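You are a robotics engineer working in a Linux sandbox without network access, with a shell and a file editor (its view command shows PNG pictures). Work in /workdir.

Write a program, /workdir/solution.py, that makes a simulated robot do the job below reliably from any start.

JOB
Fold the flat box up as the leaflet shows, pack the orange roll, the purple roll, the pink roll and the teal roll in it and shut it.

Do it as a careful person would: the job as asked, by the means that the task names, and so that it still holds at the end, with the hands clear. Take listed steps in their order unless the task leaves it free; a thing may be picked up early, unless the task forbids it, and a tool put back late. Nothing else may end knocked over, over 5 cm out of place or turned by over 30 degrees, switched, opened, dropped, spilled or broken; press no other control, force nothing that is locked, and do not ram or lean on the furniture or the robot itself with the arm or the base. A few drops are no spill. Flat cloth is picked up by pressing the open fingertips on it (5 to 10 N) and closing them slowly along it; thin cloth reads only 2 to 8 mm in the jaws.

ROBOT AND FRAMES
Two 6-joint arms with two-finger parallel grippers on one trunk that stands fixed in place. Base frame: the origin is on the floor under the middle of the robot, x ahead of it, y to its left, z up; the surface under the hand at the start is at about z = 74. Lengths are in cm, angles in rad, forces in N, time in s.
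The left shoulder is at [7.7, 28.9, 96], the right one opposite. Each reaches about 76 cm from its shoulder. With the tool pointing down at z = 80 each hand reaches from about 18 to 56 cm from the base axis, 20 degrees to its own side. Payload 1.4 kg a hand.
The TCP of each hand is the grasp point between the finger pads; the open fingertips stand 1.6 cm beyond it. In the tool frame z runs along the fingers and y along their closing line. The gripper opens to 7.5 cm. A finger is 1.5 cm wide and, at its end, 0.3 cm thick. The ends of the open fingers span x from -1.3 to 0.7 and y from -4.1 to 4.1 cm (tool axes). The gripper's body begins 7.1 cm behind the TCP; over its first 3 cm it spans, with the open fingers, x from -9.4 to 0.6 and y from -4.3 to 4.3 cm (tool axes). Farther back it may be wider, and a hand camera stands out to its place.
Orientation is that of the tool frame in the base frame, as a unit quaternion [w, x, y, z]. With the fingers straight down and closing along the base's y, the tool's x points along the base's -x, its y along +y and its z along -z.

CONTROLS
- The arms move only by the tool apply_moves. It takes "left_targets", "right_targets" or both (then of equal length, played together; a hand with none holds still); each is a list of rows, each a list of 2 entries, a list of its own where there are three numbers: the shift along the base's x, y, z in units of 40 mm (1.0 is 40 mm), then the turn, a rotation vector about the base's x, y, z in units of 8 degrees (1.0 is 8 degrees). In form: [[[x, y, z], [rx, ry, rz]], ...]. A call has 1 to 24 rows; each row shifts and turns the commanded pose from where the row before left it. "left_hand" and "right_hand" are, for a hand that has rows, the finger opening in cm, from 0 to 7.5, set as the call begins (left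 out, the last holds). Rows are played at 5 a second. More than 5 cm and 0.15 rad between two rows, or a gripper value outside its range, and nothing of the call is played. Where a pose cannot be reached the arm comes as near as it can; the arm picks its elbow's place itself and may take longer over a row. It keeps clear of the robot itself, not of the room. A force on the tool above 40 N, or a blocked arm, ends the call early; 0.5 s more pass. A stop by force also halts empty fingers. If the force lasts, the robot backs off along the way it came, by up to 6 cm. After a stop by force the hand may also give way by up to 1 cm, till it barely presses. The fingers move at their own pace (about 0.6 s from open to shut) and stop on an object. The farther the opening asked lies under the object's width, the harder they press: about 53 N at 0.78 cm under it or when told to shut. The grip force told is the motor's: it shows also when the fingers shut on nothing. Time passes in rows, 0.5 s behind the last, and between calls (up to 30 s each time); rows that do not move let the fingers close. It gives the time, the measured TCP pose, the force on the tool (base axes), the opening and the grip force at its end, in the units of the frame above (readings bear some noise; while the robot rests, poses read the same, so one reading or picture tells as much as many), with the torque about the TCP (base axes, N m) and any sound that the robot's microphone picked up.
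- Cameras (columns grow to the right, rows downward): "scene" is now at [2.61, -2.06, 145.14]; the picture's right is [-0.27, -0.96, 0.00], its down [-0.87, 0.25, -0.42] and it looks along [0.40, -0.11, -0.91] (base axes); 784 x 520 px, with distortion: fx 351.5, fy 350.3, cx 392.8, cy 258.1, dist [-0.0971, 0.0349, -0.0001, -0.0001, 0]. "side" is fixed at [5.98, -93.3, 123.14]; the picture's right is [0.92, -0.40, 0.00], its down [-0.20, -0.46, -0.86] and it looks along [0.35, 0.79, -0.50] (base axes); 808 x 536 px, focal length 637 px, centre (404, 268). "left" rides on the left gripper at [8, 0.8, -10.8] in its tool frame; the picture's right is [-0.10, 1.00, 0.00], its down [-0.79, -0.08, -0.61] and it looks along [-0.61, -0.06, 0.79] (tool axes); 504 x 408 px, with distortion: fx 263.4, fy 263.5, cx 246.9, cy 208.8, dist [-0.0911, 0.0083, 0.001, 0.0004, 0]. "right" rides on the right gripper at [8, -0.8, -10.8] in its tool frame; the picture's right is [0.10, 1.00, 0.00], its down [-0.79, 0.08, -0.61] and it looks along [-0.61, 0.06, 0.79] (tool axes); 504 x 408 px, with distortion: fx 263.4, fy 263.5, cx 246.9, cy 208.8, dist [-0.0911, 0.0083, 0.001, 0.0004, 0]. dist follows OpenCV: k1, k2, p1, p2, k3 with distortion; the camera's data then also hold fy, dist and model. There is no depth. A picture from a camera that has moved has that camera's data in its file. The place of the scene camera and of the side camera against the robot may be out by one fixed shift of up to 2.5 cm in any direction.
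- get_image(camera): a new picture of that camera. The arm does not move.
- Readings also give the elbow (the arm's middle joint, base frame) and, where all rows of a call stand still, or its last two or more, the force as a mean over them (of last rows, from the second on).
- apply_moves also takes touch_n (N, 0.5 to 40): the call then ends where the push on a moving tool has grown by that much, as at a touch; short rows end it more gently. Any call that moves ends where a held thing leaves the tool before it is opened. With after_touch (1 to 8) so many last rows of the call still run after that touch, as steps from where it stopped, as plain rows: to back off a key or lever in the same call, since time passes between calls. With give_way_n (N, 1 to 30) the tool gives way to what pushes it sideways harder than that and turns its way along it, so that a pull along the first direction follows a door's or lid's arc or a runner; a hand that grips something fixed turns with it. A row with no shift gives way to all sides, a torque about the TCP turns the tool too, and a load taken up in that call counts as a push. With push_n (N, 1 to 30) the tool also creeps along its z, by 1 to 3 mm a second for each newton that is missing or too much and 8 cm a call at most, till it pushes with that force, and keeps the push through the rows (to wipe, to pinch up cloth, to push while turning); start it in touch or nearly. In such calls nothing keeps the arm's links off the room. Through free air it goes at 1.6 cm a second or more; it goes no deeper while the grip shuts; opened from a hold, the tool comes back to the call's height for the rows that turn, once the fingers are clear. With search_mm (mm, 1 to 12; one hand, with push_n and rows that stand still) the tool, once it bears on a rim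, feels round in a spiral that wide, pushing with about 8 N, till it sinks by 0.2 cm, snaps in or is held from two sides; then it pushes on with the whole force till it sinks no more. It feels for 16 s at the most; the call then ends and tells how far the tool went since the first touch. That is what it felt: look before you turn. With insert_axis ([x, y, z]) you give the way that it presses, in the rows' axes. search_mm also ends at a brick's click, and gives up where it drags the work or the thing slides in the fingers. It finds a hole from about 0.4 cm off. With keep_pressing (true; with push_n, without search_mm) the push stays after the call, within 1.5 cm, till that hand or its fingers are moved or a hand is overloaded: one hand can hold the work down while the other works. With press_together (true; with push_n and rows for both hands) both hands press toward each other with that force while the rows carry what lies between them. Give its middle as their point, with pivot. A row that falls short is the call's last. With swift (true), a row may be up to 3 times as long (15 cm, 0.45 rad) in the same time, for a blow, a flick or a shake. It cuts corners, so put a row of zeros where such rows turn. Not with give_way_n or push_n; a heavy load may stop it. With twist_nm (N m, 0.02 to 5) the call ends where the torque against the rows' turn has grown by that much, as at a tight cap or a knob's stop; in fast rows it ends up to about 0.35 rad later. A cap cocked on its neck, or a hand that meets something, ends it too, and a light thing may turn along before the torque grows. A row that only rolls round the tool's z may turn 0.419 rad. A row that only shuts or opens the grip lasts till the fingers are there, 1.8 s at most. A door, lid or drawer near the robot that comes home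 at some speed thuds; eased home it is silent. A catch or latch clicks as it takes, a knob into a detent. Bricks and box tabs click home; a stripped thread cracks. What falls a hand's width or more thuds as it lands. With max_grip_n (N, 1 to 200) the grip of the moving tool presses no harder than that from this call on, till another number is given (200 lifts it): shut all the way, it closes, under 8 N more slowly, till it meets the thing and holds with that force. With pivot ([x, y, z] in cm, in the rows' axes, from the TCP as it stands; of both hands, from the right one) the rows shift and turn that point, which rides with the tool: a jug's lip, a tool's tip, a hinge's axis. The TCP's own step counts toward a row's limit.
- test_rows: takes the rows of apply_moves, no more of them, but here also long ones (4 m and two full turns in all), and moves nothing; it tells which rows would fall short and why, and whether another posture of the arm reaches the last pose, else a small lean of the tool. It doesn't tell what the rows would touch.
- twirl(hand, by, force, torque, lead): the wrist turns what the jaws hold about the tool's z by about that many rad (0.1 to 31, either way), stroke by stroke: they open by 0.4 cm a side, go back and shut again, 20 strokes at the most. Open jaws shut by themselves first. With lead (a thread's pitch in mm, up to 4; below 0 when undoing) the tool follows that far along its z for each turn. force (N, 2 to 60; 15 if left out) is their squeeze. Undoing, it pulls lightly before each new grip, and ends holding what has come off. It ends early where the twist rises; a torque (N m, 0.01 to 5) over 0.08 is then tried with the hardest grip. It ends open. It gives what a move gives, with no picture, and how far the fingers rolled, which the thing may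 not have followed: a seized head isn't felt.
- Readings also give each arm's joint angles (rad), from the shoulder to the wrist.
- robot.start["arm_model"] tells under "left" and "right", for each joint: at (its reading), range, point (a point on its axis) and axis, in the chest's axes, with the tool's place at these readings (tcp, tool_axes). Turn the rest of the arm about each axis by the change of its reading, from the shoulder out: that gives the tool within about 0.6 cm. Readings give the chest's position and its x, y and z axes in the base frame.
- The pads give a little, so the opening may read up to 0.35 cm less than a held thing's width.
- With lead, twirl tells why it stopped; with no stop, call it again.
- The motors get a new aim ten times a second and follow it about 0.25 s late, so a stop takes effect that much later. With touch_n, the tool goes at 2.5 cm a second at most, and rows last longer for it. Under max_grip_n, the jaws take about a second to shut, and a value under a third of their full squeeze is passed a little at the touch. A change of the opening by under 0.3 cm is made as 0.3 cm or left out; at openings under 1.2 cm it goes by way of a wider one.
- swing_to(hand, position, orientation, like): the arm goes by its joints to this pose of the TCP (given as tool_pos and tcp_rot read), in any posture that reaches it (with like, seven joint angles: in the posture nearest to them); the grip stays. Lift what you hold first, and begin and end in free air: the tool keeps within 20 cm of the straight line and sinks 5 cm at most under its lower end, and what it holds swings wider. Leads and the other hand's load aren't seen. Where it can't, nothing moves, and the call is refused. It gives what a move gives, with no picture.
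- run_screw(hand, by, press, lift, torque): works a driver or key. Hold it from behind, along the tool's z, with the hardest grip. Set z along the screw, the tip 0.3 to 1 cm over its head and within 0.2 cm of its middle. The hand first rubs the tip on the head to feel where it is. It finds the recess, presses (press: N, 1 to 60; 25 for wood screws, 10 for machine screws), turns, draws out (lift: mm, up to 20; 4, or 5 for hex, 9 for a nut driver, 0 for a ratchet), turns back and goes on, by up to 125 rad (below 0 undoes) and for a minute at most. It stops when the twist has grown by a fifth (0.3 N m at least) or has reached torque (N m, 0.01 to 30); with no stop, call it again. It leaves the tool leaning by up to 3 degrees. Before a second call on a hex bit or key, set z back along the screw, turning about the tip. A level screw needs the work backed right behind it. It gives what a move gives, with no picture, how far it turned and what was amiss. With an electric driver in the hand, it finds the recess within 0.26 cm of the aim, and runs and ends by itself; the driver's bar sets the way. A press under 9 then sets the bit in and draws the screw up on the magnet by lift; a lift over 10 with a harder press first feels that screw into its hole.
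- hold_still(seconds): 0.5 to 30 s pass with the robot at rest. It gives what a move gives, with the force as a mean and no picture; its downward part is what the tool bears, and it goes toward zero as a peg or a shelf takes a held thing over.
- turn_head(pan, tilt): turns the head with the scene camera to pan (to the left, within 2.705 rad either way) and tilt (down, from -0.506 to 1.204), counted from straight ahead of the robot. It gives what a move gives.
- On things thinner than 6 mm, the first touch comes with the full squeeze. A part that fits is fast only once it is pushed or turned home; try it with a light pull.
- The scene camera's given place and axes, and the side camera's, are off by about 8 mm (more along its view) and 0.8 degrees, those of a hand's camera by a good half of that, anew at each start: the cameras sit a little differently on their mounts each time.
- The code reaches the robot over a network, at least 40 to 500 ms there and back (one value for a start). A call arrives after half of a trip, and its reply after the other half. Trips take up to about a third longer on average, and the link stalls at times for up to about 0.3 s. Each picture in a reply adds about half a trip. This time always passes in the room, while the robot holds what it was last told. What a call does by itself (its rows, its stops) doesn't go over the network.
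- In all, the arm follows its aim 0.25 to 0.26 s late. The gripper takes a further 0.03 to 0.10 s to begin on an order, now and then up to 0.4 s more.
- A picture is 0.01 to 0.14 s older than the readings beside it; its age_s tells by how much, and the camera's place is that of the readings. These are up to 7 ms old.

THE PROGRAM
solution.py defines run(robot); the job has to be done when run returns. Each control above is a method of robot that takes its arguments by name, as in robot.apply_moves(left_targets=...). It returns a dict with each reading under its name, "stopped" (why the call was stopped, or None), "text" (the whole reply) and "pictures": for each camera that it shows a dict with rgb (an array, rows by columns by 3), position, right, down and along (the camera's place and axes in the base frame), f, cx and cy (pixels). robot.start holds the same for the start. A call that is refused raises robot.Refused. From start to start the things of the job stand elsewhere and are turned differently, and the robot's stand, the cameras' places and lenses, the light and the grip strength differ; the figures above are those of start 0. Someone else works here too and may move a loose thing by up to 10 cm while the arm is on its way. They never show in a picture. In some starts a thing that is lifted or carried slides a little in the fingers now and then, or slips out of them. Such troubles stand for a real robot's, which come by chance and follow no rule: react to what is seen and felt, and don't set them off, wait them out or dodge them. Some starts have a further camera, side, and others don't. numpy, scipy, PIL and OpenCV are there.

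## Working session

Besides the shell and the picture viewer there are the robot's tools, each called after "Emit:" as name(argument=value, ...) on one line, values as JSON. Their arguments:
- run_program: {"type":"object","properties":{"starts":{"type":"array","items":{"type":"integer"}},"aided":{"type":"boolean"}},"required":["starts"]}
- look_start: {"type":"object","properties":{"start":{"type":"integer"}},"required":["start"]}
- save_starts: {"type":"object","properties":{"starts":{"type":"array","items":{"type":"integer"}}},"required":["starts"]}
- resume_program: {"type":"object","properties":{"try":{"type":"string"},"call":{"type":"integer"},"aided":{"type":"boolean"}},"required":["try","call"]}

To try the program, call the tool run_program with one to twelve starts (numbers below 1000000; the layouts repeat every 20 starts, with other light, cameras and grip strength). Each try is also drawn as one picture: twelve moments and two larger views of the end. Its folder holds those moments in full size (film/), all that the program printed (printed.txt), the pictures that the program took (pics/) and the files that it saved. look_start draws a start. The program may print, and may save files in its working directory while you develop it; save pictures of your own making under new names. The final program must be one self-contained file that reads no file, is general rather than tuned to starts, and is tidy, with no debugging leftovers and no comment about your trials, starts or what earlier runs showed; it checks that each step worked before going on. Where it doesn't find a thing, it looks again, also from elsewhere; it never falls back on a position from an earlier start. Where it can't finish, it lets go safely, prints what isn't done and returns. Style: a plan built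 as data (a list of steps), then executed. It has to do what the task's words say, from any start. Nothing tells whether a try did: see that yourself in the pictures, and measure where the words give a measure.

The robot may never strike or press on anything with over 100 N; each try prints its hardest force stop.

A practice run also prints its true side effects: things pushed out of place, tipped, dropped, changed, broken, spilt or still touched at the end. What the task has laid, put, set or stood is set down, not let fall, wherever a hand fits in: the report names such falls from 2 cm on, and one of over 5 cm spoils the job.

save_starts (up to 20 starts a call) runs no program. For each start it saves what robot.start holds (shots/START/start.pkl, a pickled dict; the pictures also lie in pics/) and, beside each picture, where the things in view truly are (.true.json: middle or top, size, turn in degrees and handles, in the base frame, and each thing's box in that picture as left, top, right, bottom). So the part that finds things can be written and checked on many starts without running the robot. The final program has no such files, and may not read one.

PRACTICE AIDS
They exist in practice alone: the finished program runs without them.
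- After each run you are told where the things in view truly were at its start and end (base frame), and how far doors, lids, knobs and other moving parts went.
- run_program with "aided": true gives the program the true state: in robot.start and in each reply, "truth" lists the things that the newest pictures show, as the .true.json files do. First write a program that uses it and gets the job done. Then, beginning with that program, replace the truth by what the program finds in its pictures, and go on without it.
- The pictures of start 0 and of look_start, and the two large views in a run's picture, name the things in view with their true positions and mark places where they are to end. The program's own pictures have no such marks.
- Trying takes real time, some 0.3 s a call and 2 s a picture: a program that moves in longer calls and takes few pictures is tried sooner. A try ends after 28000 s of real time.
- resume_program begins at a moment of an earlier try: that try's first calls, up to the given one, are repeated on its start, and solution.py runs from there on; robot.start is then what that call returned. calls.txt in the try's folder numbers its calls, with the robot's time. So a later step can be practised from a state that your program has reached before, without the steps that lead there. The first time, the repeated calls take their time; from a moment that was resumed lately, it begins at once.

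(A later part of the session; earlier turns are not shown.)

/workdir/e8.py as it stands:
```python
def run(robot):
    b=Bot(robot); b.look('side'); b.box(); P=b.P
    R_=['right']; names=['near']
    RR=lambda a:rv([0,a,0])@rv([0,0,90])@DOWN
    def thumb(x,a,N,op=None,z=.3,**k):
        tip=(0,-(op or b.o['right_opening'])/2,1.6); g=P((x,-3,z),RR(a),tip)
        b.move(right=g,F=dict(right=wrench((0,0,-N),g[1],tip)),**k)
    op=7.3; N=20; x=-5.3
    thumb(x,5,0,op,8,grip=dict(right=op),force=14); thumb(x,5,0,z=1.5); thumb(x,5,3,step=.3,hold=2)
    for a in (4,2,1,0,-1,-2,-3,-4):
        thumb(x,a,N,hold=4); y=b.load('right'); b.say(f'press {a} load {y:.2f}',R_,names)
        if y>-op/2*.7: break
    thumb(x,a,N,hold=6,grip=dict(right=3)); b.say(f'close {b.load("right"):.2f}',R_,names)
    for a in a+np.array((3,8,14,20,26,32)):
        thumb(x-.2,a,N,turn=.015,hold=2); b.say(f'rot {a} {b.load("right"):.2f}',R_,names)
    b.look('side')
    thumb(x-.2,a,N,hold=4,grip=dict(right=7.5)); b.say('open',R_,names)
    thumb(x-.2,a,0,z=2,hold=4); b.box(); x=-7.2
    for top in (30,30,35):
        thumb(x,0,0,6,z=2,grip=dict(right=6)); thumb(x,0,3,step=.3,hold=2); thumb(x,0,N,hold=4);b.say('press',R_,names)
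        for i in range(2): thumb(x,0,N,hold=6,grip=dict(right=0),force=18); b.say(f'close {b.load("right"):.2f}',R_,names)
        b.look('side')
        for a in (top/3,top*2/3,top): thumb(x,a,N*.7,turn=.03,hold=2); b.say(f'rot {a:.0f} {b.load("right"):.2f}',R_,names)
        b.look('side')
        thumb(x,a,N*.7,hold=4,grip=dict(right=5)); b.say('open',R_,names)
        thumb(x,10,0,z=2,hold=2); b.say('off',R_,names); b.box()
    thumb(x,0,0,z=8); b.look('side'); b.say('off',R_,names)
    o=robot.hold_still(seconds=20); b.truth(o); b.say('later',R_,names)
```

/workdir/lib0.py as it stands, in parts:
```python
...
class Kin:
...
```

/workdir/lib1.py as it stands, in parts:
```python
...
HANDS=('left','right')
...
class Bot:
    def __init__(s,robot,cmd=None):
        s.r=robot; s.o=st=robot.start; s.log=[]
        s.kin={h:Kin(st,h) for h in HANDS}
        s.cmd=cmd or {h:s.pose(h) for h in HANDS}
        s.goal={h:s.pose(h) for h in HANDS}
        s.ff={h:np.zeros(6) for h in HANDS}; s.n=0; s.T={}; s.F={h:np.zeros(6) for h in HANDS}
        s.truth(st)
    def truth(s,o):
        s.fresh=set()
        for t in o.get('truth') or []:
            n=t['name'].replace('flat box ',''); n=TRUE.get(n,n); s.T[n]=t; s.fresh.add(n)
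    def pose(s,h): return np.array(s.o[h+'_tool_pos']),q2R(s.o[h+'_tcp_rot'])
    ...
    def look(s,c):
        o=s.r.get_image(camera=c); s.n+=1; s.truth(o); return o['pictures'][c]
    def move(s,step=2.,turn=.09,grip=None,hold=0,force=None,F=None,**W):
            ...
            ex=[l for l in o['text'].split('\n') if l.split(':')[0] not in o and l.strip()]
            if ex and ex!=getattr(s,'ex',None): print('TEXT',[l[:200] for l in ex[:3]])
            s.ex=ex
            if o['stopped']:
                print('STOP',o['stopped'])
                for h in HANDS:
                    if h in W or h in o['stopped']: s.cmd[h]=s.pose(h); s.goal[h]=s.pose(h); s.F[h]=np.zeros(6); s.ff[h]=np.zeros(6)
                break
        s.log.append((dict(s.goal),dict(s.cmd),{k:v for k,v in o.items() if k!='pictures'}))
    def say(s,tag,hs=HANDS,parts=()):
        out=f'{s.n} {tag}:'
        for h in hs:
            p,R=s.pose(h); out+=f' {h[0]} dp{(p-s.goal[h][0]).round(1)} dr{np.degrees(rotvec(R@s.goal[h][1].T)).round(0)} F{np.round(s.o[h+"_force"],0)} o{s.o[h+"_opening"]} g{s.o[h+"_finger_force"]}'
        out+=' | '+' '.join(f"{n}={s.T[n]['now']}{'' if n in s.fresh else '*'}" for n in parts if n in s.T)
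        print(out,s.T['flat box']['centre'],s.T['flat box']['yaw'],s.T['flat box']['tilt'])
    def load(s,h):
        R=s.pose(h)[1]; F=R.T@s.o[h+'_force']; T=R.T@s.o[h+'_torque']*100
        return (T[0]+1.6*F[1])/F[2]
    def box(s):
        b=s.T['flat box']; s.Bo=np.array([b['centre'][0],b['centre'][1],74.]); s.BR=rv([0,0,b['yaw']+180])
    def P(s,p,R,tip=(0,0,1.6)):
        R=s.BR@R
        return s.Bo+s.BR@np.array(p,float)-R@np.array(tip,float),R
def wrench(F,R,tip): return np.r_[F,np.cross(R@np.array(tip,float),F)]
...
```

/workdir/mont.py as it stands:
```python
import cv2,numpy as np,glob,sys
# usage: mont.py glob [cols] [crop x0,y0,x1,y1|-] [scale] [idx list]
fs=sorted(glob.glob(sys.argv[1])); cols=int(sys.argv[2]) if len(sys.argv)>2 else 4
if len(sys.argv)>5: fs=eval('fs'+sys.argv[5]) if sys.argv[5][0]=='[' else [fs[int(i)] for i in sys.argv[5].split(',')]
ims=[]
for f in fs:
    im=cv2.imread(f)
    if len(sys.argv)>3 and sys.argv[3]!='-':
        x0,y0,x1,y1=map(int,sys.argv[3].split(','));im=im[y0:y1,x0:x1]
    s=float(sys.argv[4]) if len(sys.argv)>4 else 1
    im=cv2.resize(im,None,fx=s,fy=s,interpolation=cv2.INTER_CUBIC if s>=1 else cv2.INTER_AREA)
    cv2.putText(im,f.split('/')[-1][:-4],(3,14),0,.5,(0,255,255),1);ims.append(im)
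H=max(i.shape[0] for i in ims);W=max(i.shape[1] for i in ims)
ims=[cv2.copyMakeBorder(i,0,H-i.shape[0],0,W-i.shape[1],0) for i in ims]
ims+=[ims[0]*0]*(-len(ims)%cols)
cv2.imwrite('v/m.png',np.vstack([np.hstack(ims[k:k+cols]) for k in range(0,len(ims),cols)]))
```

Emit:
run_program(starts=[18], aided=true)

```text
start 18: the program ran to its end; ended at 131 s after 57 calls; force stops 0; side effects: none; picture: runs/019_start18/film.png
truly, at the start (base frame, cm): flat box middle [39.5, -10.4, 74.1], turned 173.0 degrees; orange roll middle [35.6, 22.7, 75.5], turned -141.0 degrees; flat box inside top [39.4, -10.5, 74.3], turned 173.0 degrees; purple roll middle [35.4, 14.1, 75.5], turned -106.0 degrees; pink roll middle [44.2, 22.6, 75.5], turned -71.0 degrees; teal roll middle [44.0, 14.0, 75.5], turned -36.0 degrees; flat box right side middle [29.4, -9.2, 74.1], turned to 0.0 degrees (shut 90.0, open 0.0); flat box right front ear middle [30.7, 1.5, 74.1], turned to 0.0 degrees (shut 90.0, open 0.0); label roll tray middle [39.8, 18.4, 74.6], turned -91.0 degrees; flat box right back ear middle [28.2, -19.7, 74.1], turned to 0.0 degrees (shut 90.0, open 0.0); flat box front wall middle [40.7, 0.2, 74.1], turned to -0.0 degrees (shut 90.0, open 0.0); flat box wall top middle [40.9, 2.5, 74.1], turned to 0.0 degrees (shut 90.0, open 0.0); flat box back wall middle [38.2, -20.9, 74.1], turned to -0.0 degrees (shut 90.0, open 0.0); flat box inner wall middle [41.2, 4.7, 74.1], turned to 0.0 degrees (shut 90.0, open 0.0); flat box right lid wing middle [27.9, -30.2, 74.1], turned to 0.0 degrees (shut 90.0, open 0.0); flat box left side middle [49.5, -11.5, 74.1], turned to 0.0 degrees (shut 90.0, open 0.0)
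truly, at the end (base frame, cm): flat box middle [38.1, -10.1, 74.1], turned 174.0 degrees; orange roll middle [35.6, 22.7, 75.5], turned -141.0 degrees; flat box inside top [38.1, -10.3, 74.3], turned 174.0 degrees; purple roll middle [35.4, 14.1, 75.5], turned -106.0 degrees; pink roll middle [44.2, 22.6, 75.5], turned -71.0 degrees; teal roll middle [44.0, 14.0, 75.5], turned -36.0 degrees; flat box right side middle [28.4, -9.0, 75.3], turned to 34.9 degrees (shut 90.0, open 0.0); flat box right back ear middle [27.2, -19.5, 75.3], turned to 0.0 degrees (shut 90.0, open 0.0); flat box right front ear middle [29.6, 1.7, 75.3], turned to -0.0 degrees (shut 90.0, open 0.0); flat box back wall middle [36.9, -20.7, 74.2], turned to 0.0 degrees (shut 90.0, open 0.0); flat box front wall middle [39.3, 0.5, 74.2], turned to 0.1 degrees (shut 90.0, open 0.0); flat box right lid wing middle [26.6, -29.9, 74.2], turned to 0.0 degrees (shut 90.0, open 0.0); flat box wall top middle [39.6, 2.7, 74.2], turned to -0.0 degrees (shut 90.0, open 0.0); flat box left side middle [48.2, -11.2, 74.2], turned to 0.0 degrees (shut 90.0, open 0.0); flat box inner wall middle [39.8, 5.0, 74.2], turned to -0.0 degrees (shut 90.0, open 0.0); flat box lid middle [35.8, -30.7, 74.2], turned to -0.0 degrees (shut 90.0, open 0.0)
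truly, parts that move: flat box right side turns from 90 (shut) to 0 (open) degrees: 0 at the start, 0 to 72 on the way, 34.9 at the end; flat box right front ear turns from 90 (shut) to 0 (open) degrees: 0 at the start, 0 to 0 on the way, -0 at the end; flat box right back ear turns from 90 (shut) to 0 (open) degrees: 0 at the start, 0 to 0 on the way, 0 at the end; flat box front wall turns from 90 (shut) to 0 (open) degrees: -0 at the start, -0 to 0.1 on the way, 0.1 at the end; flat box wall top turns from 90 (shut) to 0 (open) degrees: 0 at the start, 0 to 0 on the way, -0 at the end; flat box back wall turns from 90 (shut) to 0 (open) degrees: -0 at the start, -0 to 0.1 on the way, 0 at the end; flat box inner wall turns from 90 (shut) to 0 (open) degrees: 0 at the start, 0 to 0 on the way, -0 at the end; flat box right lid wing turns from 90 (shut) to 0 (open) degrees: 0 at the start, 0 to 0 on the way, 0 at the end
-0.] F[-6. -1. 18.] o3.4 g14.6 | near=44.1 [39.0, -10.3, 74.1] 173.0 0
27 rot 30 -4.88: r dp[-1.1 -0.   0.6] dr[-1.  3. -0.] F[-5. -1. 17.] o3.32 g15.9 | near=54.4 [39.0, -10.3, 74.1] 173.0 0
29 open: r dp[-1.6  0.1  1.1] dr[-1.  4. -1.] F[-5. -0. 19.] o4.96 g0.2 | near=24.6 [39.0, -10.3, 74.1] 173.0 0
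30 off: r dp[-0.2 -0.1 -0.2] dr[-0.  0.  0.] F[ 2.  1. -1.] o5.04 g0.1 | near=24.6 [39.0, -10.3, 74.2] 173.0 0
33 press: r dp[-0.7 -0.5 -0.2] dr[-1.  1. -0.] F[ 0. -2. 27.] o6.04 g0.2 | near=24.6 [39.0, -10.3, 74.1] 173.0 0
34 close -2.48: r dp[-0.3 -0.5 -0.2] dr[-1. -0. -0.] F[-1. -1. 25.] o3.6 g14.8 | near=24.6 [38.4, -10.2, 74.1] 174.0 0
35 close -2.71: r dp[-1.3 -0.5 -0.1] dr[-2.  2.  0.] F[-3.  2. 24.] o3.56 g17.2 | near=27.0 [38.4, -10.2, 74.1] 174.0 0
37 rot 10 -3.59: r dp[-1.3 -0.3  0.1] dr[-1.  3. -0.] F[-5. -0. 18.] o3.32 g14.5 | near=38.6 [38.4, -10.2, 74.1] 174.0 0
38 rot 20 -4.26: r dp[-1.3 -0.2  0.4] dr[-1.  3. -0.] F[-4. -0. 16.] o3.28 g15.1 | near=49.4 [38.4, -10.2, 74.1] 174.0 0
39 rot 30 -4.53: r dp[-1.1 -0.1  0.6] dr[-1.  3. -0.] F[-4. -0. 18.] o3.2 g15.2 | near=60.0 [38.5, -10.2, 74.1] 174.0 0
41 open: r dp[-1.7 -0.   1.1] dr[-1.  5. -1.] F[-5. -1. 19.] o4.88 g0.1 | near=28.4 [38.5, -10.2, 74.1] 174.0 0
42 off: r dp[-0.1 -0.1 -0.2] dr[0. 0. 0.] F[ 2.  1. -2.] o5.0 g0.0 | near=28.4 [38.5, -10.2, 74.2] 174.0 0
45 press: r dp[-0.8 -0.5 -0.2] dr[-1.  1.  0.] F[ 0. -2. 26.] o6.0 g0.1 | near=28.4 [38.5, -10.2, 74.1] 174.0 0
46 close -2.42: r dp[-0.2 -0.6 -0.2] dr[-1. -0. -0.] F[-0. -1. 25.] o3.44 g15.3 | near=28.4 [37.9, -10.1, 74.1] 174.0 0
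47 close -2.83: r dp[-1.3 -0.5 -0.1] dr[-2.  2.  0.] F[-4.  0. 25.] o3.44 g14.2 | near=31.2 [37.9, -10.1, 74.1] 174.0 0
49 rot 12 -3.28: r dp[-1.3 -0.3  0.2] dr[-1.  3. -0.] F[-4. -1. 17.] o3.16 g15.0 | near=44.6 [38.0, -10.1, 74.1] 174.0 0
50 rot 23 -4.23: r dp[-1.2 -0.2  0.5] dr[-1.  3. -1.] F[-5. -0. 17.] o3.08 g14.6 | near=57.5 [38.0, -10.1, 74.1] 174.0 0
51 rot 35 -4.38: r dp[-1.  -0.1  0.8] dr[-1.  3. -1.] F[-4. -0. 18.] o2.8 g14.4 | near=72.0 [38.0, -10.1, 74.1] 174.0 0
53 open: r dp[-1.6  0.   1.4] dr[-1.  4. -1.] F[-3.  1. 19.] o4.88 g0.1 | near=34.9 [38.1, -10.1, 74.1] 174.0 0
54 off: r dp[-0.3 -0.2 -0.1] dr[-0.  0.  0.] F[ 3.  1. -1.] o5.0 g0.0 | near=34.9 [38.1, -10.1, 74.1] 174.0 0
56 off: r dp[-0.1 -0.1 -0.1] dr[1. 0. 0.] F[ 2.  1. -0.] o5.0 g0.1 | near=34.9 [38.1, -10.1, 74.1] 174.0 0
56 later: r dp[-0.1 -0.1 -0.1] dr[1. 0. 0.] F[ 2.  1. -0.] o5.0 g0.1 | near=34.9 [38.1, -10.1, 74.1] 174.0 0
```

```bash
cd /workdir; cut -c1-130 runs/019*/printed.txt | head -20; python3 mont.py 'runs/019*/pics/*side.png' 4 220,230,460,430 1.7 [2:]
```

```text
5 press 4 load -4.22: r dp[-0.7 -0.1 -0.2] dr[-0.  1.  0.] F[-1.  0. 23.] o7.48 g0.2 | near=0.0 [39.5, -10.4, 74.1] 173.0 0
6 press 2 load -4.14: r dp[-0.6 -0.1 -0.2] dr[0. 1. 0.] F[-0.  1. 19.] o7.48 g0.0 | near=0.0 [39.5, -10.4, 74.1] 173.0 0
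7 press 1 load -4.15: r dp[-0.7 -0.1 -0.3] dr[0. 1. 0.] F[ 2.  1. 18.] o7.48 g0.0 | near=0.0 [39.5, -10.4, 74.1] 173.0 0
8 press 0 load -2.19: r dp[-0.6 -0.1 -0.2] dr[0. 2. 0.] F[ 1.  0. 19.] o7.52 g0.0 | near=0.0 [39.5, -10.4, 74.1] 173.0 0
9 close -1.00: r dp[-0.6 -0.1 -0.2] dr[1. 1. 0.] F[ 2.  1. 17.] o5.96 g11.5 | near=0.0 [38.9, -10.3, 74.1] 174.0 0
10 rot 3 -5.16: r dp[-1.  -0.1 -0.1] dr[-1.  2. -0.] F[-6.  0. 21.] o5.96 g9.7 | near=5.6 [38.9, -10.3, 74.1] 174.0 0
11 rot 8 -5.40: r dp[-1. -0.  0.] dr[-1.  2. -0.] F[-6.  0. 23.] o5.92 g15.6 | near=13.4 [38.9, -10.3, 74.1] 174.0 0
12 rot 14 -5.64: r dp[-0.9  0.1  0.1] dr[-1.  2. -0.] F[-5.  0. 23.] o5.8 g11.4 | near=22.5 [38.9, -10.3, 74.1] 174.0 0
13 rot 20 -5.42: r dp[-0.9  0.2  0.2] dr[-0.  2. -0.] F[-5.  0. 22.] o5.64 g10.2 | near=31.8 [38.9, -10.3, 74.1] 174.0 0
14 rot 26 -4.54: r dp[-0.9  0.2  0.3] dr[ 0.  2. -1.] F[-4.  1. 24.] o5.28 g9.5 | near=40.6 [38.9, -10.3, 74.1] 174.0 0
15 rot 32 -3.64: r dp[-1.   0.3  0.4] dr[ 0.  3. -1.] F[-4.  0. 23.] o4.32 g0.0 | near=22.5 [39.2, -10.3, 74.1] 173.0 0
17 open: r dp[-2.4  0.5  1.6] dr[ 0.  7. -2.] F[-5.  1. 25.] o7.36 g0.0 | near=20.3 [39.2, -10.3, 74.1] 174.0 0
21 press: r dp[-0.7 -0.4 -0.2] dr[-1.  1.  0.] F[ 2. -1. 26.] o5.96 g0.0 | near=20.3 [39.4, -10.4, 74.1] 173.0 0
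22 close -1.78: r dp[-0.4 -0.5 -0.2] dr[-1.  0.  0.] F[-2. -1. 24.] o4.32 g4.3 | near=20.3 [38.9, -10.3, 74.1] 173.0 0
23 close -2.74: r dp[-0.9 -0.4 -0.2] dr[-2.  1.  0.] F[-4.  0. 24.] o3.8 g16.7 | near=21.5 [38.9, -10.3, 74.1] 173.0 0
25 rot 10 -3.65: r dp[-1.2 -0.2  0.1] dr[-1.  3. -0.] F[-5. -1. 18.] o3.44 g17.2 | near=33.8 [39.0, -10.3, 74.1] 173.0 0
26 rot 20 -5.00: r dp[-1.2 -0.1  0.4] dr[-1.  3. -0.] F[-6. -1. 18.] o3.4 g14.6 | near=44.1 [39.0, -10.3, 74.1] 173.0 0
27 rot 30 -4.88: r dp[-1.1 -0.   0.6] dr[-1.  3. -0.] F[-5. -1. 17.] o3.32 g15.9 | near=54.4 [39.0, -10.3, 74.1] 173.0 0
29 open: r dp[-1.6  0.1  1.1] dr[-1.  4. -1.] F[-5. -0. 19.] o4.96 g0.2 | near=24.6 [39.0, -10.3, 74.1] 173.0 0
30 off: r dp[-0.2 -0.1 -0.2] dr[-0.  0.  0.] F[ 2.  1. -1.] o5.04 g0.1 | near=24.6 [39.0, -10.3, 74.2] 173.0 0
```

View /workdir/v/m.png

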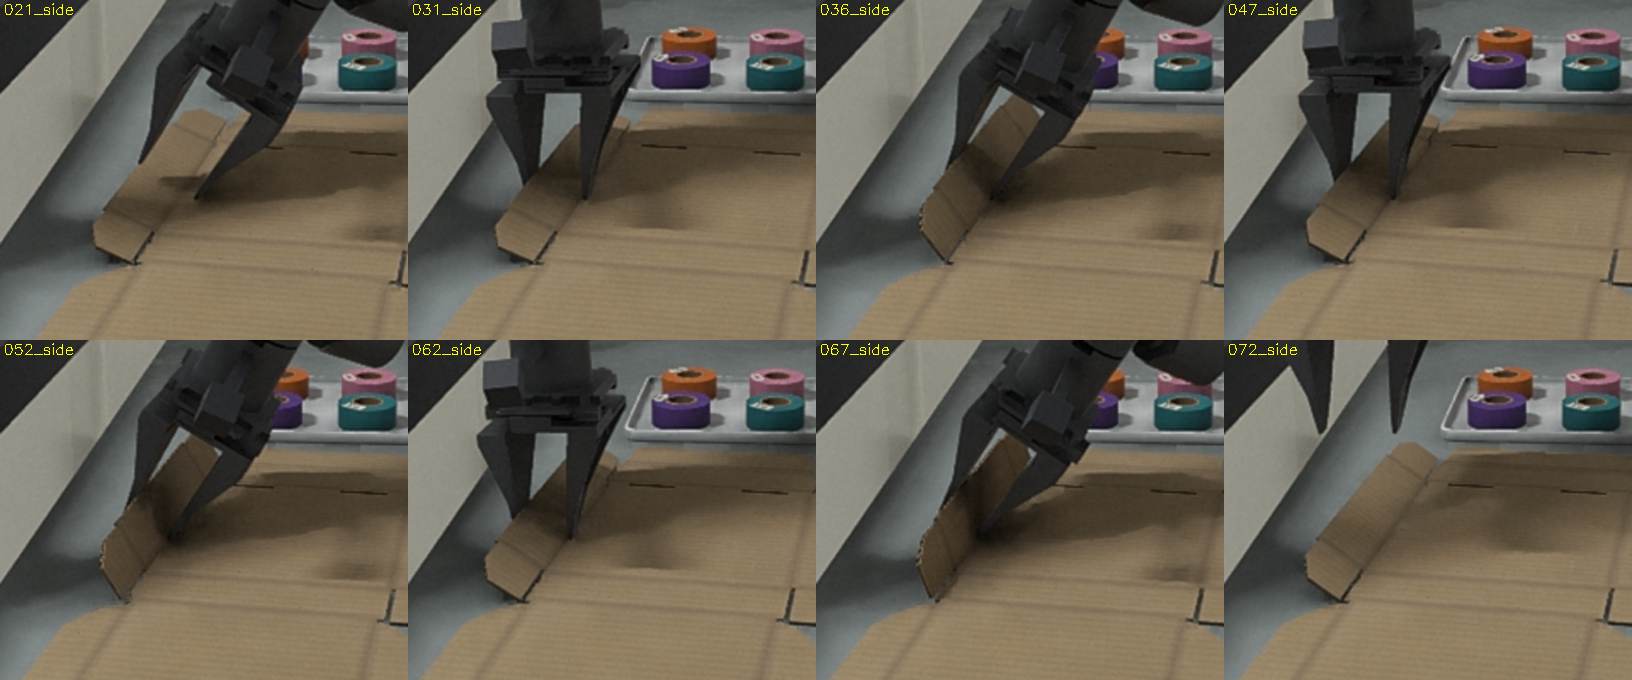

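```bash
cd /workdir
python3 - <<'E'
s=open('/workdir/lib1.py').read()
s=s.replace("""        s.kin={h:Kin(st,h) for h in HANDS}
""","""        s.hist={}
        if st['time_s']>0:
            import glob
            H=pickle.load(open(glob.glob(f'/workdir/runs/{RESUME}*/state.pkl')[0],'rb')); s.hist={t:v for t,v in H.items() if t<=st['time_s']+.01}
            s.__dict__.update(pickle.loads(s.hist[max(s.hist)])); s.truth(st); return
        s.kin={h:Kin(st,h) for h in HANDS}
""")
s=s.replace("        s.log.append((dict(s.goal),dict(s.cmd),{k:v for k,v in o.items() if k!='pictures'}))\n","""        s.hist[o['time_s']]=pickle.dumps({k:getattr(s,k) for k in ('kin','cmd','goal','ff','n','T','F')}); pickle.dump(s.hist,open('state.pkl','wb'))
""")
s=s.replace("HANDS=(","import sys; sys.modules['__main__'].Kin=Kin; Kin.__module__='__main__'\nHANDS=(")
open('/workdir/lib1.py','w').write(s)
s=open('/workdir/e8.py').read()
i=s.index("    op=7.3")
s=s[:i]+'''    op=5.6; N=20; x=-6.9
    thumb(x,5,0,op,8,grip=dict(right=op),force=14); thumb(x,5,0,z=1.5); thumb(x,5,3,step=.3,hold=2)
    for a in (3,1.5,.5,0,-1,-2,-3,-4):
        thumb(x,a,N,hold=4); y=b.load('right')
        if y>-op/2*.7: break
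    thumb(x,a,N,hold=6,grip=dict(right=3))
    for a in a+np.array((3,18,36)):
        thumb(x-.2,a,N,turn=.02,hold=2); b.say(f'rot {a} {b.load("right"):.2f}',R_,names)
    thumb(x-.2,a,N,hold=4,grip=dict(right=6)); b.say('open',R_,names)
    thumb(x-.2,a,0,z=3,hold=4); b.box(); x=-7.4
    for a0,top in ((-5,35),(-20,30),(0,48)):
        thumb(x,a0,0,5,z=3.5,grip=dict(right=5)); thumb(x,a0,0,z=1.3,step=.5);b.say('press',R_,names)
        if a0>-10: thumb(x,a0,3,step=.3,hold=2); thumb(x,a0,12,hold=4)
        for i in range(2): 
            if a0>-10: thumb(x,a0,12,hold=6,grip=dict(right=0),force=18)
            else: thumb(x-.4,a0,3,z=.4,op=(2,.3)[i],hold=6,grip=dict(right=0),force=30)
            b.say(f'close {b.load("right"):.2f}',R_,names)
        b.look('side')
        for a in np.linspace(a0,top,4)[1:]: thumb(x-.4,a,10,turn=.03,hold=2,force=40 if a0<-10 or top>40 else 18); b.say(f'rot {a:.0f} {b.load("right"):.2f}',R_,names)
        b.look('side')
        if top>40: o=robot.hold_still(seconds=20); b.truth(o); b.say('later',R_,names)
        thumb(x,a,5,hold=4,z=1,op=5,grip=dict(right=5)); b.say('open',R_,names)
        thumb(x+1,10,0,z=3,hold=2); b.say('off',R_,names); b.box()
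    thumb(x,0,0,z=8); b.look('side'); b.say('off',R_,names)
'''
open('/workdir/e9.py','w').write(s)
E
cat lib0.py lib2.py lib1.py e9.py > solution.py
```

```text
(no output)
```

Emit:
run_program(starts=[18], aided=true)

```text
start 18: the program crashed; ended at 97 s after 48 calls; force stops 0; side effects: roll box right side is still touched; picture: runs/020_start18/film.png
truly, at the start (base frame, cm): flat box middle [39.5, -10.4, 74.1], turned 173.0 degrees; orange roll middle [35.6, 22.7, 75.5], turned -141.0 degrees; flat box inside top [39.4, -10.5, 74.3], turned 173.0 degrees; purple roll middle [35.4, 14.1, 75.5], turned -106.0 degrees; pink roll middle [44.2, 22.6, 75.5], turned -71.0 degrees; teal roll middle [44.0, 14.0, 75.5], turned -36.0 degrees; flat box right side middle [29.4, -9.2, 74.1], turned to 0.0 degrees (shut 90.0, open 0.0); flat box right front ear middle [30.7, 1.5, 74.1], turned to 0.0 degrees (shut 90.0, open 0.0); label roll tray middle [39.8, 18.4, 74.6], turned -91.0 degrees; flat box right back ear middle [28.2, -19.7, 74.1], turned to 0.0 degrees (shut 90.0, open 0.0); flat box front wall middle [40.7, 0.2, 74.1], turned to -0.0 degrees (shut 90.0, open 0.0); flat box wall top middle [40.9, 2.5, 74.1], turned to 0.0 degrees (shut 90.0, open 0.0); flat box back wall middle [38.2, -20.9, 74.1], turned to -0.0 degrees (shut 90.0, open 0.0); flat box inner wall middle [41.2, 4.7, 74.1], turned to 0.0 degrees (shut 90.0, open 0.0); flat box right lid wing middle [27.9, -30.2, 74.1], turned to 0.0 degrees (shut 90.0, open 0.0); flat box left side middle [49.5, -11.5, 74.1], turned to 0.0 degrees (shut 90.0, open 0.0)
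truly, at the end (base frame, cm): flat box middle [40.1, -9.6, 74.1], turned -179.0 degrees; orange roll middle [35.6, 22.7, 75.5], turned -141.0 degrees; flat box inside top [40.2, -9.8, 74.3], turned -179.0 degrees; purple roll middle [35.4, 14.1, 75.5], turned -106.0 degrees; pink roll middle [44.2, 22.6, 75.5], turned -71.0 degrees; teal roll middle [44.0, 14.0, 75.5], turned -36.0 degrees; flat box right side middle [32.8, -9.7, 75.9], turned to 115.2 degrees (shut 90.0, open 0.0); flat box right back ear middle [33.1, -20.3, 75.9], turned to 1.4 degrees (shut 90.0, open 0.0); flat box back wall middle [40.3, -20.2, 74.1], turned to 0.0 degrees (shut 90.0, open 0.0); flat box right front ear middle [32.7, 1.0, 75.9], turned to 0.4 degrees (shut 90.0, open 0.0); flat box front wall middle [40.0, 1.0, 74.2], turned to 0.8 degrees (shut 90.0, open 0.0); flat box left side middle [50.3, -9.4, 74.2], turned to 0.1 degrees (shut 90.0, open 0.0); flat box wall top middle [39.9, 3.3, 74.2], turned to -0.0 degrees (shut 90.0, open 0.0); flat box left back ear middle [50.4, -20.0, 74.2], turned to 0.1 degrees (shut 90.0, open 0.0); flat box right lid wing middle [31.3, -30.8, 74.2], turned to 1.4 degrees (shut 90.0, open 0.0); flat box inner wall middle [39.9, 5.6, 74.2], turned to -0.0 degrees (shut 90.0, open 0.0)
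truly, parts that move: flat box right side turns from 90 (shut) to 0 (open) degrees: 0 at the start, 0 to 115.2 on the way, 115.2 at the end; flat box right front ear turns from 90 (shut) to 0 (open) degrees: 0 at the start, 0 to 0.4 on the way, 0.4 at the end; flat box right back ear turns from 90 (shut) to 0 (open) degrees: 0 at the start, 0 to 1.4 on the way, 1.4 at the end; flat box front wall turns from 90 (shut) to 0 (open) degrees: -0 at the start, -0 to 2.4 on the way, 0.8 at the end; flat box wall top turns from 90 (shut) to 0 (open) degrees: 0 at the start, 0 to 0 on the way, -0 at the end; flat box back wall turns from 90 (shut) to 0 (open) degrees: -0 at the start, -0 to 3.9 on the way, 0 at the end; flat box inner wall turns from 90 (shut) to 0 (open) degrees: 0 at the start, 0 to 0 on the way, -0 at the end; flat box right lid wing turns from 90 (shut) to 0 (open) degrees: 0 at the start, 0 to 1.7 on the way, 1.4 at the end
74.2] 174.0 0
31 close -2.93: r dp[-0.4 -0.2  0.1] dr[-1.  0. -0.] F[-4.  1.  7.] o1.32 g22.4 | near=14.4 [40.2, -10.6, 74.1] 173.0 0
32 close -3.31: r dp[ 0.  -0.1  0.1] dr[-1. -0. -0.] F[-3. -1.  8.] o1.04 g29.7 | near=20.4 [41.4, -10.8, 74.1] 172.0 0
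34 rot -3 -3.80: r dp[ 0.4 -0.2  1.1] dr[-2. -2. -0.] F[-7. -2. 20.] o1.04 g32.5 | near=34.4 [41.4, -10.8, 74.1] 172.0 0
35 rot 13 -3.96: r dp[ 0.8 -0.1  1.9] dr[-2. -2. -1.] F[-4. -2. 24.] o1.08 g34.3 | near=48.5 [41.5, -10.8, 74.1] 172.0 0
36 rot 30 -3.92: r dp[1.3 0.  2.6] dr[-1. -3. -1.] F[-1.  0. 24.] o1.08 g33.7 | near=64.2 [41.5, -10.8, 74.1] 172.0 0
38 open: r dp[ 1.4  0.1 -0.2] dr[ 1. -3.  0.] F[ 6. -1.  5.] o4.96 g0.3 | near=16.1 [42.4, -10.9, 76.4] 171.0 16
39 off: r dp[-0.1  0.1 -0.1] dr[ 0.  0. -0.] F[ 2.  1. -1.] o4.96 g0.1 | near=22.5 [40.3, -9.7, 74.1] -179.0 0
41 press: r dp[-0.3 -0.1 -0.1] dr[-0.  0.  0.] F[1. 0. 1.] o4.96 g0.0 | near=22.5 [40.3, -9.7, 74.1] -179.0 0
44 close -2.48: r dp[-0.3 -0.3 -0.3] dr[-1. -0.  1.] F[-1.  0. 17.] o3.4 g17.8 | near=23.4 [40.1, -9.6, 74.1] -179.0 0
45 close -2.81: r dp[-0.9 -0.4 -0.2] dr[-2.  1.  1.] F[-5.  0. 16.] o3.36 g16.0 | near=25.3 [40.1, -9.6, 74.1] -179.0 0
47 rot 16 -3.37: r dp[-0.3 -0.2  1.3] dr[-2.  1. -0.] F[-2.  0. 20.] o1.52 g28.6 | near=63.1 [40.2, -9.6, 74.1] -179.0 0
48 rot 32 -1.37: r dp[ 1.1 -0.   2.1] dr[-1. -3. -0.] F[ 1.  1. 22.] o0.24 g36.3 | near=115.2 [40.1, -9.6, 74.1] -179.0 0
Traceback (most recent call last):
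  File "solution.py", line 198, in run
    for a in np.linspace(a0,top,4)[1:]: thumb(x-.4,a,10,turn=.03,hold=2,force=40 if a0<-10 or top>40 else 18); b.say(f'rot {a:.0f} {b.load("right"):.2f}',R_,names)
                                        ~~~~~^^^^^^^^^^^^^^^^^^^^^^^^^^^^^^^^^^^^^^^^^^^^^^^^^^^^^^^^^^^^^^^^
  File "solution.py", line 179, in thumb
    b.move(right=g,F=dict(right=wrench((0,0,-N),g[1],tip)),**k)
    ~~~~~~^^^^^^^^^^^^^^^^^^^^^^^^^^^^^^^^^^^^^^^^^^^^^^^^^^^^^
  File "solution.py", line 133, in move
    if e>.1: raise RuntimeError(f'unreachable {h} {p} {e} {q1}')
             ^^^^^^^^^^^^^^^^^^^^^^^^^^^^^^^^^^^^^^^^^^^^^^^^^^^
RuntimeError: unreachable right [ 33.39053921 -12.82106207  75.63973512] 0.1323500140537721 [ 0.513329    1.21719548  1.0746415   1.53589     1.2393041  -1.1955949 ]
```

```bash
cd /workdir; ls runs/020*; cut -c1-130 runs/020*/printed.txt | head -10; python3 mont.py 'runs/020*/pics/*side.png' 4 220,230,460,430 1.7 [2:]
```

```text
calls.txt
film
film.png
pics
printed.txt
solution.py
state.pkl
11 rot 2 -3.56: r dp[-1.  -0.1 -0.1] dr[-1.  2. -0.] F[-5. -1. 23.] o4.28 g10.7 | near=4.3 [38.9, -10.3, 74.1] 174.0 0
12 rot 17 -4.46: r dp[-0.9  0.   0.2] dr[-1.  2. -0.] F[-4.  0. 23.] o4.2 g15.0 | near=21.0 [39.0, -10.3, 74.1] 174.0 0
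13 rot 35 -3.27: r dp[-0.6  0.2  0.3] dr[-0.  1. -1.] F[-3.  1. 23.] o3.08 g0.1 | near=13.7 [39.2, -10.3, 74.1] 173.0 0
14 open: r dp[-1.8  0.4  1.5] dr[-0.  5. -2.] F[-6.  2. 25.] o5.84 g0.1 | near=13.7 [39.2, -10.3, 74.1] 173.0 0
17 press: r dp[-0.3 -0.2 -0.1] dr[-0.  0. -0.] F[1. 0. 2.] o5.08 g0.1 | near=13.7 [39.4, -10.3, 74.2] 173.0 0
20 close -1.16: r dp[-1.4 -0.3  0. ] dr[-0.  3. -0.] F[-3.  1. 19.] o2.88 g16.4 | near=5.8 [38.3, -10.2, 74.7] 174.0 4
21 close -2.47: r dp[-2.4 -0.1  0. ] dr[-1.  5. -0.] F[-6.  1. 19.] o2.88 g15.4 | near=5.8 [38.4, -10.2, 74.5] 174.0 2
23 rot 8 -3.95: r dp[-1.9 -0.1  0.4] dr[-1.  4. -1.] F[-6.  0. 15.] o2.88 g15.1 | near=16.2 [38.4, -10.2, 74.1] 174.0 0
24 rot 22 -4.78: r dp[-1.8  0.   0.8] dr[-1.  4. -1.] F[-6.  1. 16.] o2.88 g15.0 | near=29.0 [38.4, -10.2, 74.1] 174.0 0
25 rot 35 -7.85: r dp[-1.5  0.2  1.3] dr[-1.  4. -1.] F[-6. -1. 15.] o2.88 g15.5 | near=41.8 [38.4, -10.2, 74.1] 174.0 0
```

View /workdir/v/m.png

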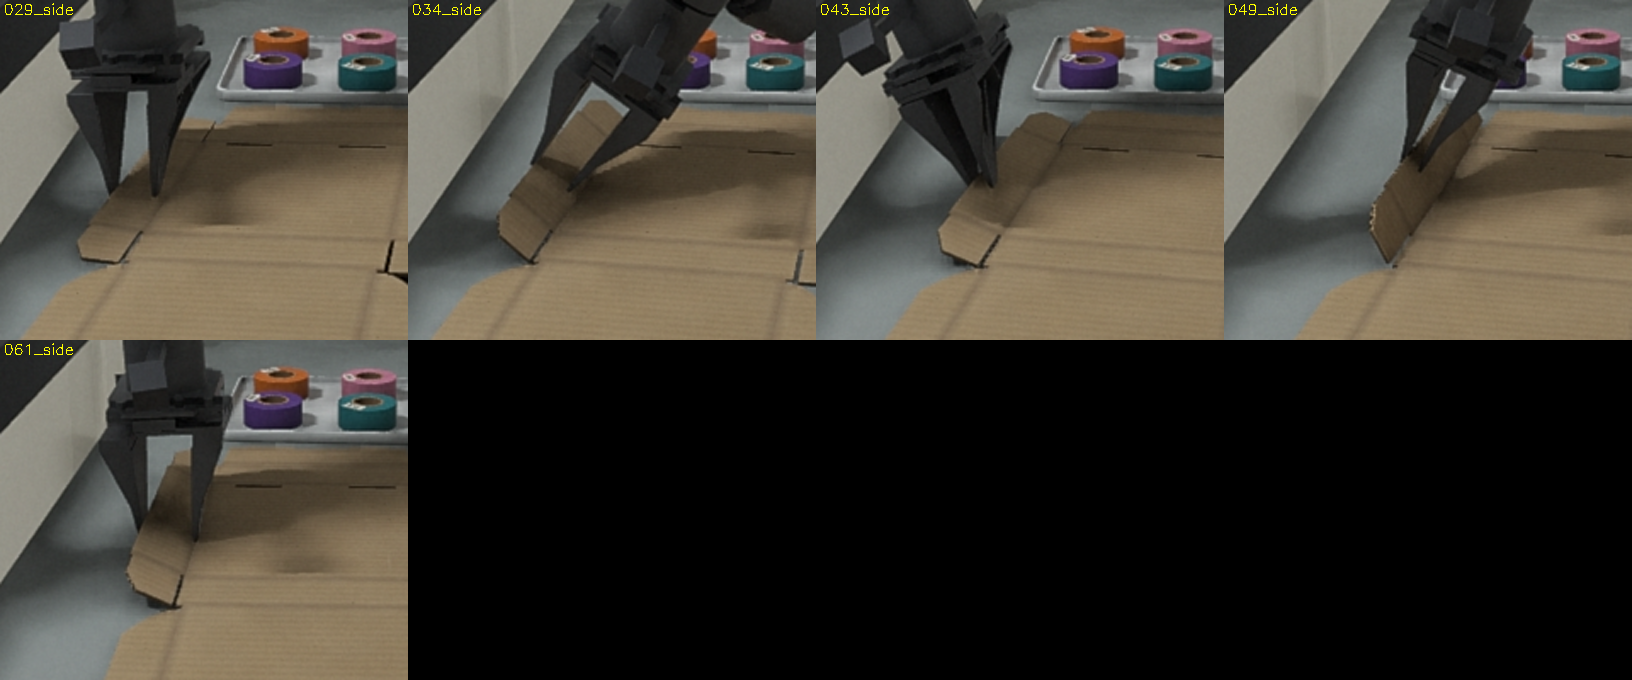

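```bash
cd /workdir; tail -3 runs/020*/calls.txt; python3 - <<'E'
s=open('/workdir/e8.py').read()
i=s.index("    op=7.3")
s='RESUME="020"\n'+s[:i].replace("b.look('side'); b.box()","b.box()")+'''    b.look('side'); b.say('start',R_,names)
    def at(x,z,a,op,F=(0,0,0),side=1,**k):
        tip=(0,side*op/2,1.6); g=P((x,-3,z),RR(a),tip); b.move(right=g,F=dict(right=wrench(b.BR@np.array(F,float),g[1],tip)),**k)
    o=robot.hold_still(seconds=15); b.truth(o); b.say('later',R_,names)
    g=b.pose('right'); b.move(right=g,hold=3); b.move(right=g,hold=3,grip=dict(right=2.5)); b.say('open',R_,names)
    b.move(right=(g[0]-g[1][:,2]*3+(0,0,1),g[1]),step=.5); b.say('off',R_,names); b.box(); b.look('side')
    op=7.4; x=-3.4
    thumb(x,22,0,op,z=3,grip=dict(right=op)); thumb(x,22,3,step=.3,hold=2); thumb(x,22,22,hold=4); b.say('press',R_,names); b.look('side')
    for op,a in ((6.5,22),(5.8,24),(5,27),(4.3,30),(3.6,33),(3,35),(2.4,35),(2,30),(1.6,22)):
        thumb(x,a,22,op,hold=4,grip=dict(right=op),force=35); b.say(f'sq {op} {a} {b.load("right"):.2f}',R_,names); b.look('side')
    thumb(x,a,10,6,hold=4,grip=dict(right=6)); b.say('open',R_,names)
    thumb(x,0,0,z=8); b.look('side'); b.say('off',R_,names)
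'''
open('/workdir/e10.py','w').write(s)
E
cat lib0.py lib2.py lib1.py e10.py > solution.py
```

```text
46 91.0 s get_image
47 94.1 s apply_moves
48 97.2 s apply_moves
```

Emit:
resume_program(try="020_start18", call=48, aided=true)

```text
start 18: the program crashed; ended at 133 s after 20 calls; force stops 0; side effects: roll box is still touched; roll box right side is still touched; picture: runs/021_start18/film.png
truly, at the start (base frame, cm): flat box middle [39.5, -10.4, 74.1], turned 173.0 degrees; orange roll middle [35.6, 22.7, 75.5], turned -141.0 degrees; flat box inside top [39.4, -10.5, 74.3], turned 173.0 degrees; purple roll middle [35.4, 14.1, 75.5], turned -106.0 degrees; pink roll middle [44.2, 22.6, 75.5], turned -71.0 degrees; teal roll middle [44.0, 14.0, 75.5], turned -36.0 degrees; flat box right side middle [29.4, -9.2, 74.1], turned to 0.0 degrees (shut 90.0, open 0.0); flat box right front ear middle [30.7, 1.5, 74.1], turned to 0.0 degrees (shut 90.0, open 0.0); label roll tray middle [39.8, 18.4, 74.6], turned -91.0 degrees; flat box right back ear middle [28.2, -19.7, 74.1], turned to 0.0 degrees (shut 90.0, open 0.0); flat box front wall middle [40.7, 0.2, 74.1], turned to -0.0 degrees (shut 90.0, open 0.0); flat box wall top middle [40.9, 2.5, 74.1], turned to 0.0 degrees (shut 90.0, open 0.0); flat box back wall middle [38.2, -20.9, 74.1], turned to -0.0 degrees (shut 90.0, open 0.0); flat box inner wall middle [41.2, 4.7, 74.1], turned to 0.0 degrees (shut 90.0, open 0.0); flat box right lid wing middle [27.9, -30.2, 74.1], turned to 0.0 degrees (shut 90.0, open 0.0); flat box left side middle [49.5, -11.5, 74.1], turned to 0.0 degrees (shut 90.0, open 0.0)
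truly, at the end (base frame, cm): flat box middle [42.2, -9.6, 74.1], turned 179.0 degrees; orange roll middle [35.6, 22.7, 75.5], turned -141.0 degrees; flat box inside top [42.2, -9.8, 74.3], turned 179.0 degrees; purple roll middle [35.4, 14.1, 75.5], turned -106.0 degrees; pink roll middle [44.2, 22.6, 75.5], turned -71.0 degrees; teal roll middle [44.0, 14.0, 75.5], turned -36.0 degrees; flat box right side middle [35.4, -9.6, 75.6], turned to 133.4 degrees (shut 90.0, open 0.0); flat box right back ear middle [35.2, -20.1, 75.6], turned to 0.0 degrees (shut 90.0, open 0.0); flat box back wall middle [42.0, -20.3, 74.1], turned to 0.0 degrees (shut 90.0, open 0.0); flat box right front ear middle [35.5, 1.2, 75.6], turned to -0.1 degrees (shut 90.0, open 0.0); flat box front wall middle [42.3, 1.0, 74.2], turned to 0.1 degrees (shut 90.0, open 0.0); flat box left side middle [52.3, -9.8, 74.2], turned to 0.1 degrees (shut 90.0, open 0.0); flat box wall top middle [42.3, 3.3, 74.2], turned to -0.0 degrees (shut 90.0, open 0.0); flat box left back ear middle [52.1, -20.3, 74.2], turned to 0.1 degrees (shut 90.0, open 0.0); flat box inner wall middle [42.3, 5.5, 74.2], turned to -0.0 degrees (shut 90.0, open 0.0); flat box lid middle [41.9, -30.4, 74.1], turned to -0.0 degrees (shut 90.0, open 0.0)
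truly, parts that move: flat box right side turns from 90 (shut) to 0 (open) degrees: 0 at the start, 0 to 133.4 on the way, 133.4 at the end; flat box right front ear turns from 90 (shut) to 0 (open) degrees: 0 at the start, -0.1 to 0.4 on the way, -0.1 at the end; flat box right back ear turns from 90 (shut) to 0 (open) degrees: 0 at the start, 0 to 1.4 on the way, 0 at the end; flat box front wall turns from 90 (shut) to 0 (open) degrees: -0 at the start, -0 to 2.4 on the way, 0.1 at the end; flat box wall top turns from 90 (shut) to 0 (open) degrees: 0 at the start, 0 to 0 on the way, -0 at the end; flat box back wall turns from 90 (shut) to 0 (open) degrees: -0 at the start, -0 to 3.9 on the way, 0 at the end; flat box inner wall turns from 90 (shut) to 0 (open) degrees: 0 at the start, 0 to 0 on the way, -0 at the end; flat box right lid wing turns from 90 (shut) to 0 (open) degrees: 0 at the start, 0 to 1.7 on the way, 1.4 at the end
49 start: r dp[ 1.1 -0.   2.1] dr[-1. -3. -0.] F[ 1.  1. 21.] o0.24 g35.6 | near=115.2 [40.1, -9.6, 74.1] -179.0 0
49 later: r dp[ 1.1 -0.   2.1] dr[-1. -3. -0.] F[ 1.  1. 21.] o0.24 g35.6 | near=115.7 [40.1, -9.6, 74.1] -179.0 0
51 open: r dp[-0.1 -0.2  0.3] dr[-1.  1. -1.] F[-1. -0. -1.] o2.52 g0.1 | near=70.8 [41.8, -9.7, 74.2] 180.0 0
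52 off: r dp[-0.2 -0.  -0.5] dr[-1.  0. -0.] F[-1.  1. -2.] o2.52 g0.0 | near=68.3 [42.2, -9.7, 74.2] 179.0 0
56 press: r dp[0.  0.2 0.1] dr[ 0. -0.  0.] F[-2.  0. 27.] o7.36 g0.1 | near=68.3 [42.2, -9.7, 74.1] 179.0 0
58 sq 6.5 22 -4.94: r dp[0.  0.2 0.1] dr[-0. -0. -0.] F[-4. -0. 24.] o6.44 g0.1 | near=80.7 [42.2, -9.7, 74.1] 179.0 0
60 sq 5.8 24 -4.96: r dp[0.  0.2 0.2] dr[-0.  0.  0.] F[-5. -1. 25.] o5.8 g0.0 | near=91.9 [42.2, -9.6, 74.1] 179.0 0
62 sq 5 27 -4.73: r dp[-0.   0.3  0.3] dr[-0.  0. -0.] F[-4. -1. 26.] o5.12 g0.1 | near=103.2 [42.2, -9.6, 74.1] 179.0 0
64 sq 4.3 30 -4.01: r dp[-0.   0.3  0.4] dr[-0.  0. -0.] F[-4. -1. 26.] o4.44 g0.1 | near=114.1 [42.2, -9.6, 74.1] 179.0 0
66 sq 3.6 33 -3.82: r dp[0.1 0.4 0.5] dr[ 0. -0. -0.] F[-4. -1. 25.] o3.48 g0.2 | near=133.4 [42.2, -9.6, 74.1] 179.0 0
Traceback (most recent call last):
  File "solution.py", line 190, in run
    thumb(x,a,22,op,hold=4,grip=dict(right=op),force=35); b.say(f'sq {op} {a} {b.load("right"):.2f}',R_,names); b.look('side')
    ~~~~~^^^^^^^^^^^^^^^^^^^^^^^^^^^^^^^^^^^^^^^^^^^^^^^
  File "solution.py", line 180, in thumb
    b.move(right=g,F=dict(right=wrench((0,0,-N),g[1],tip)),**k)
    ~~~~~~^^^^^^^^^^^^^^^^^^^^^^^^^^^^^^^^^^^^^^^^^^^^^^^^^^^^^
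  File "solution.py", line 133, in move
    if e>.1: raise RuntimeError(f'unreachable {h} {p} {e} {q1}')
             ^^^^^^^^^^^^^^^^^^^^^^^^^^^^^^^^^^^^^^^^^^^^^^^^^^^
RuntimeError: unreachable right [ 38.43720222 -12.6347771   76.47100793] 1.2614890550139737 [ 0.47521042  1.26090086  0.85764734  1.53589     1.29628993 -1.15694978]
```

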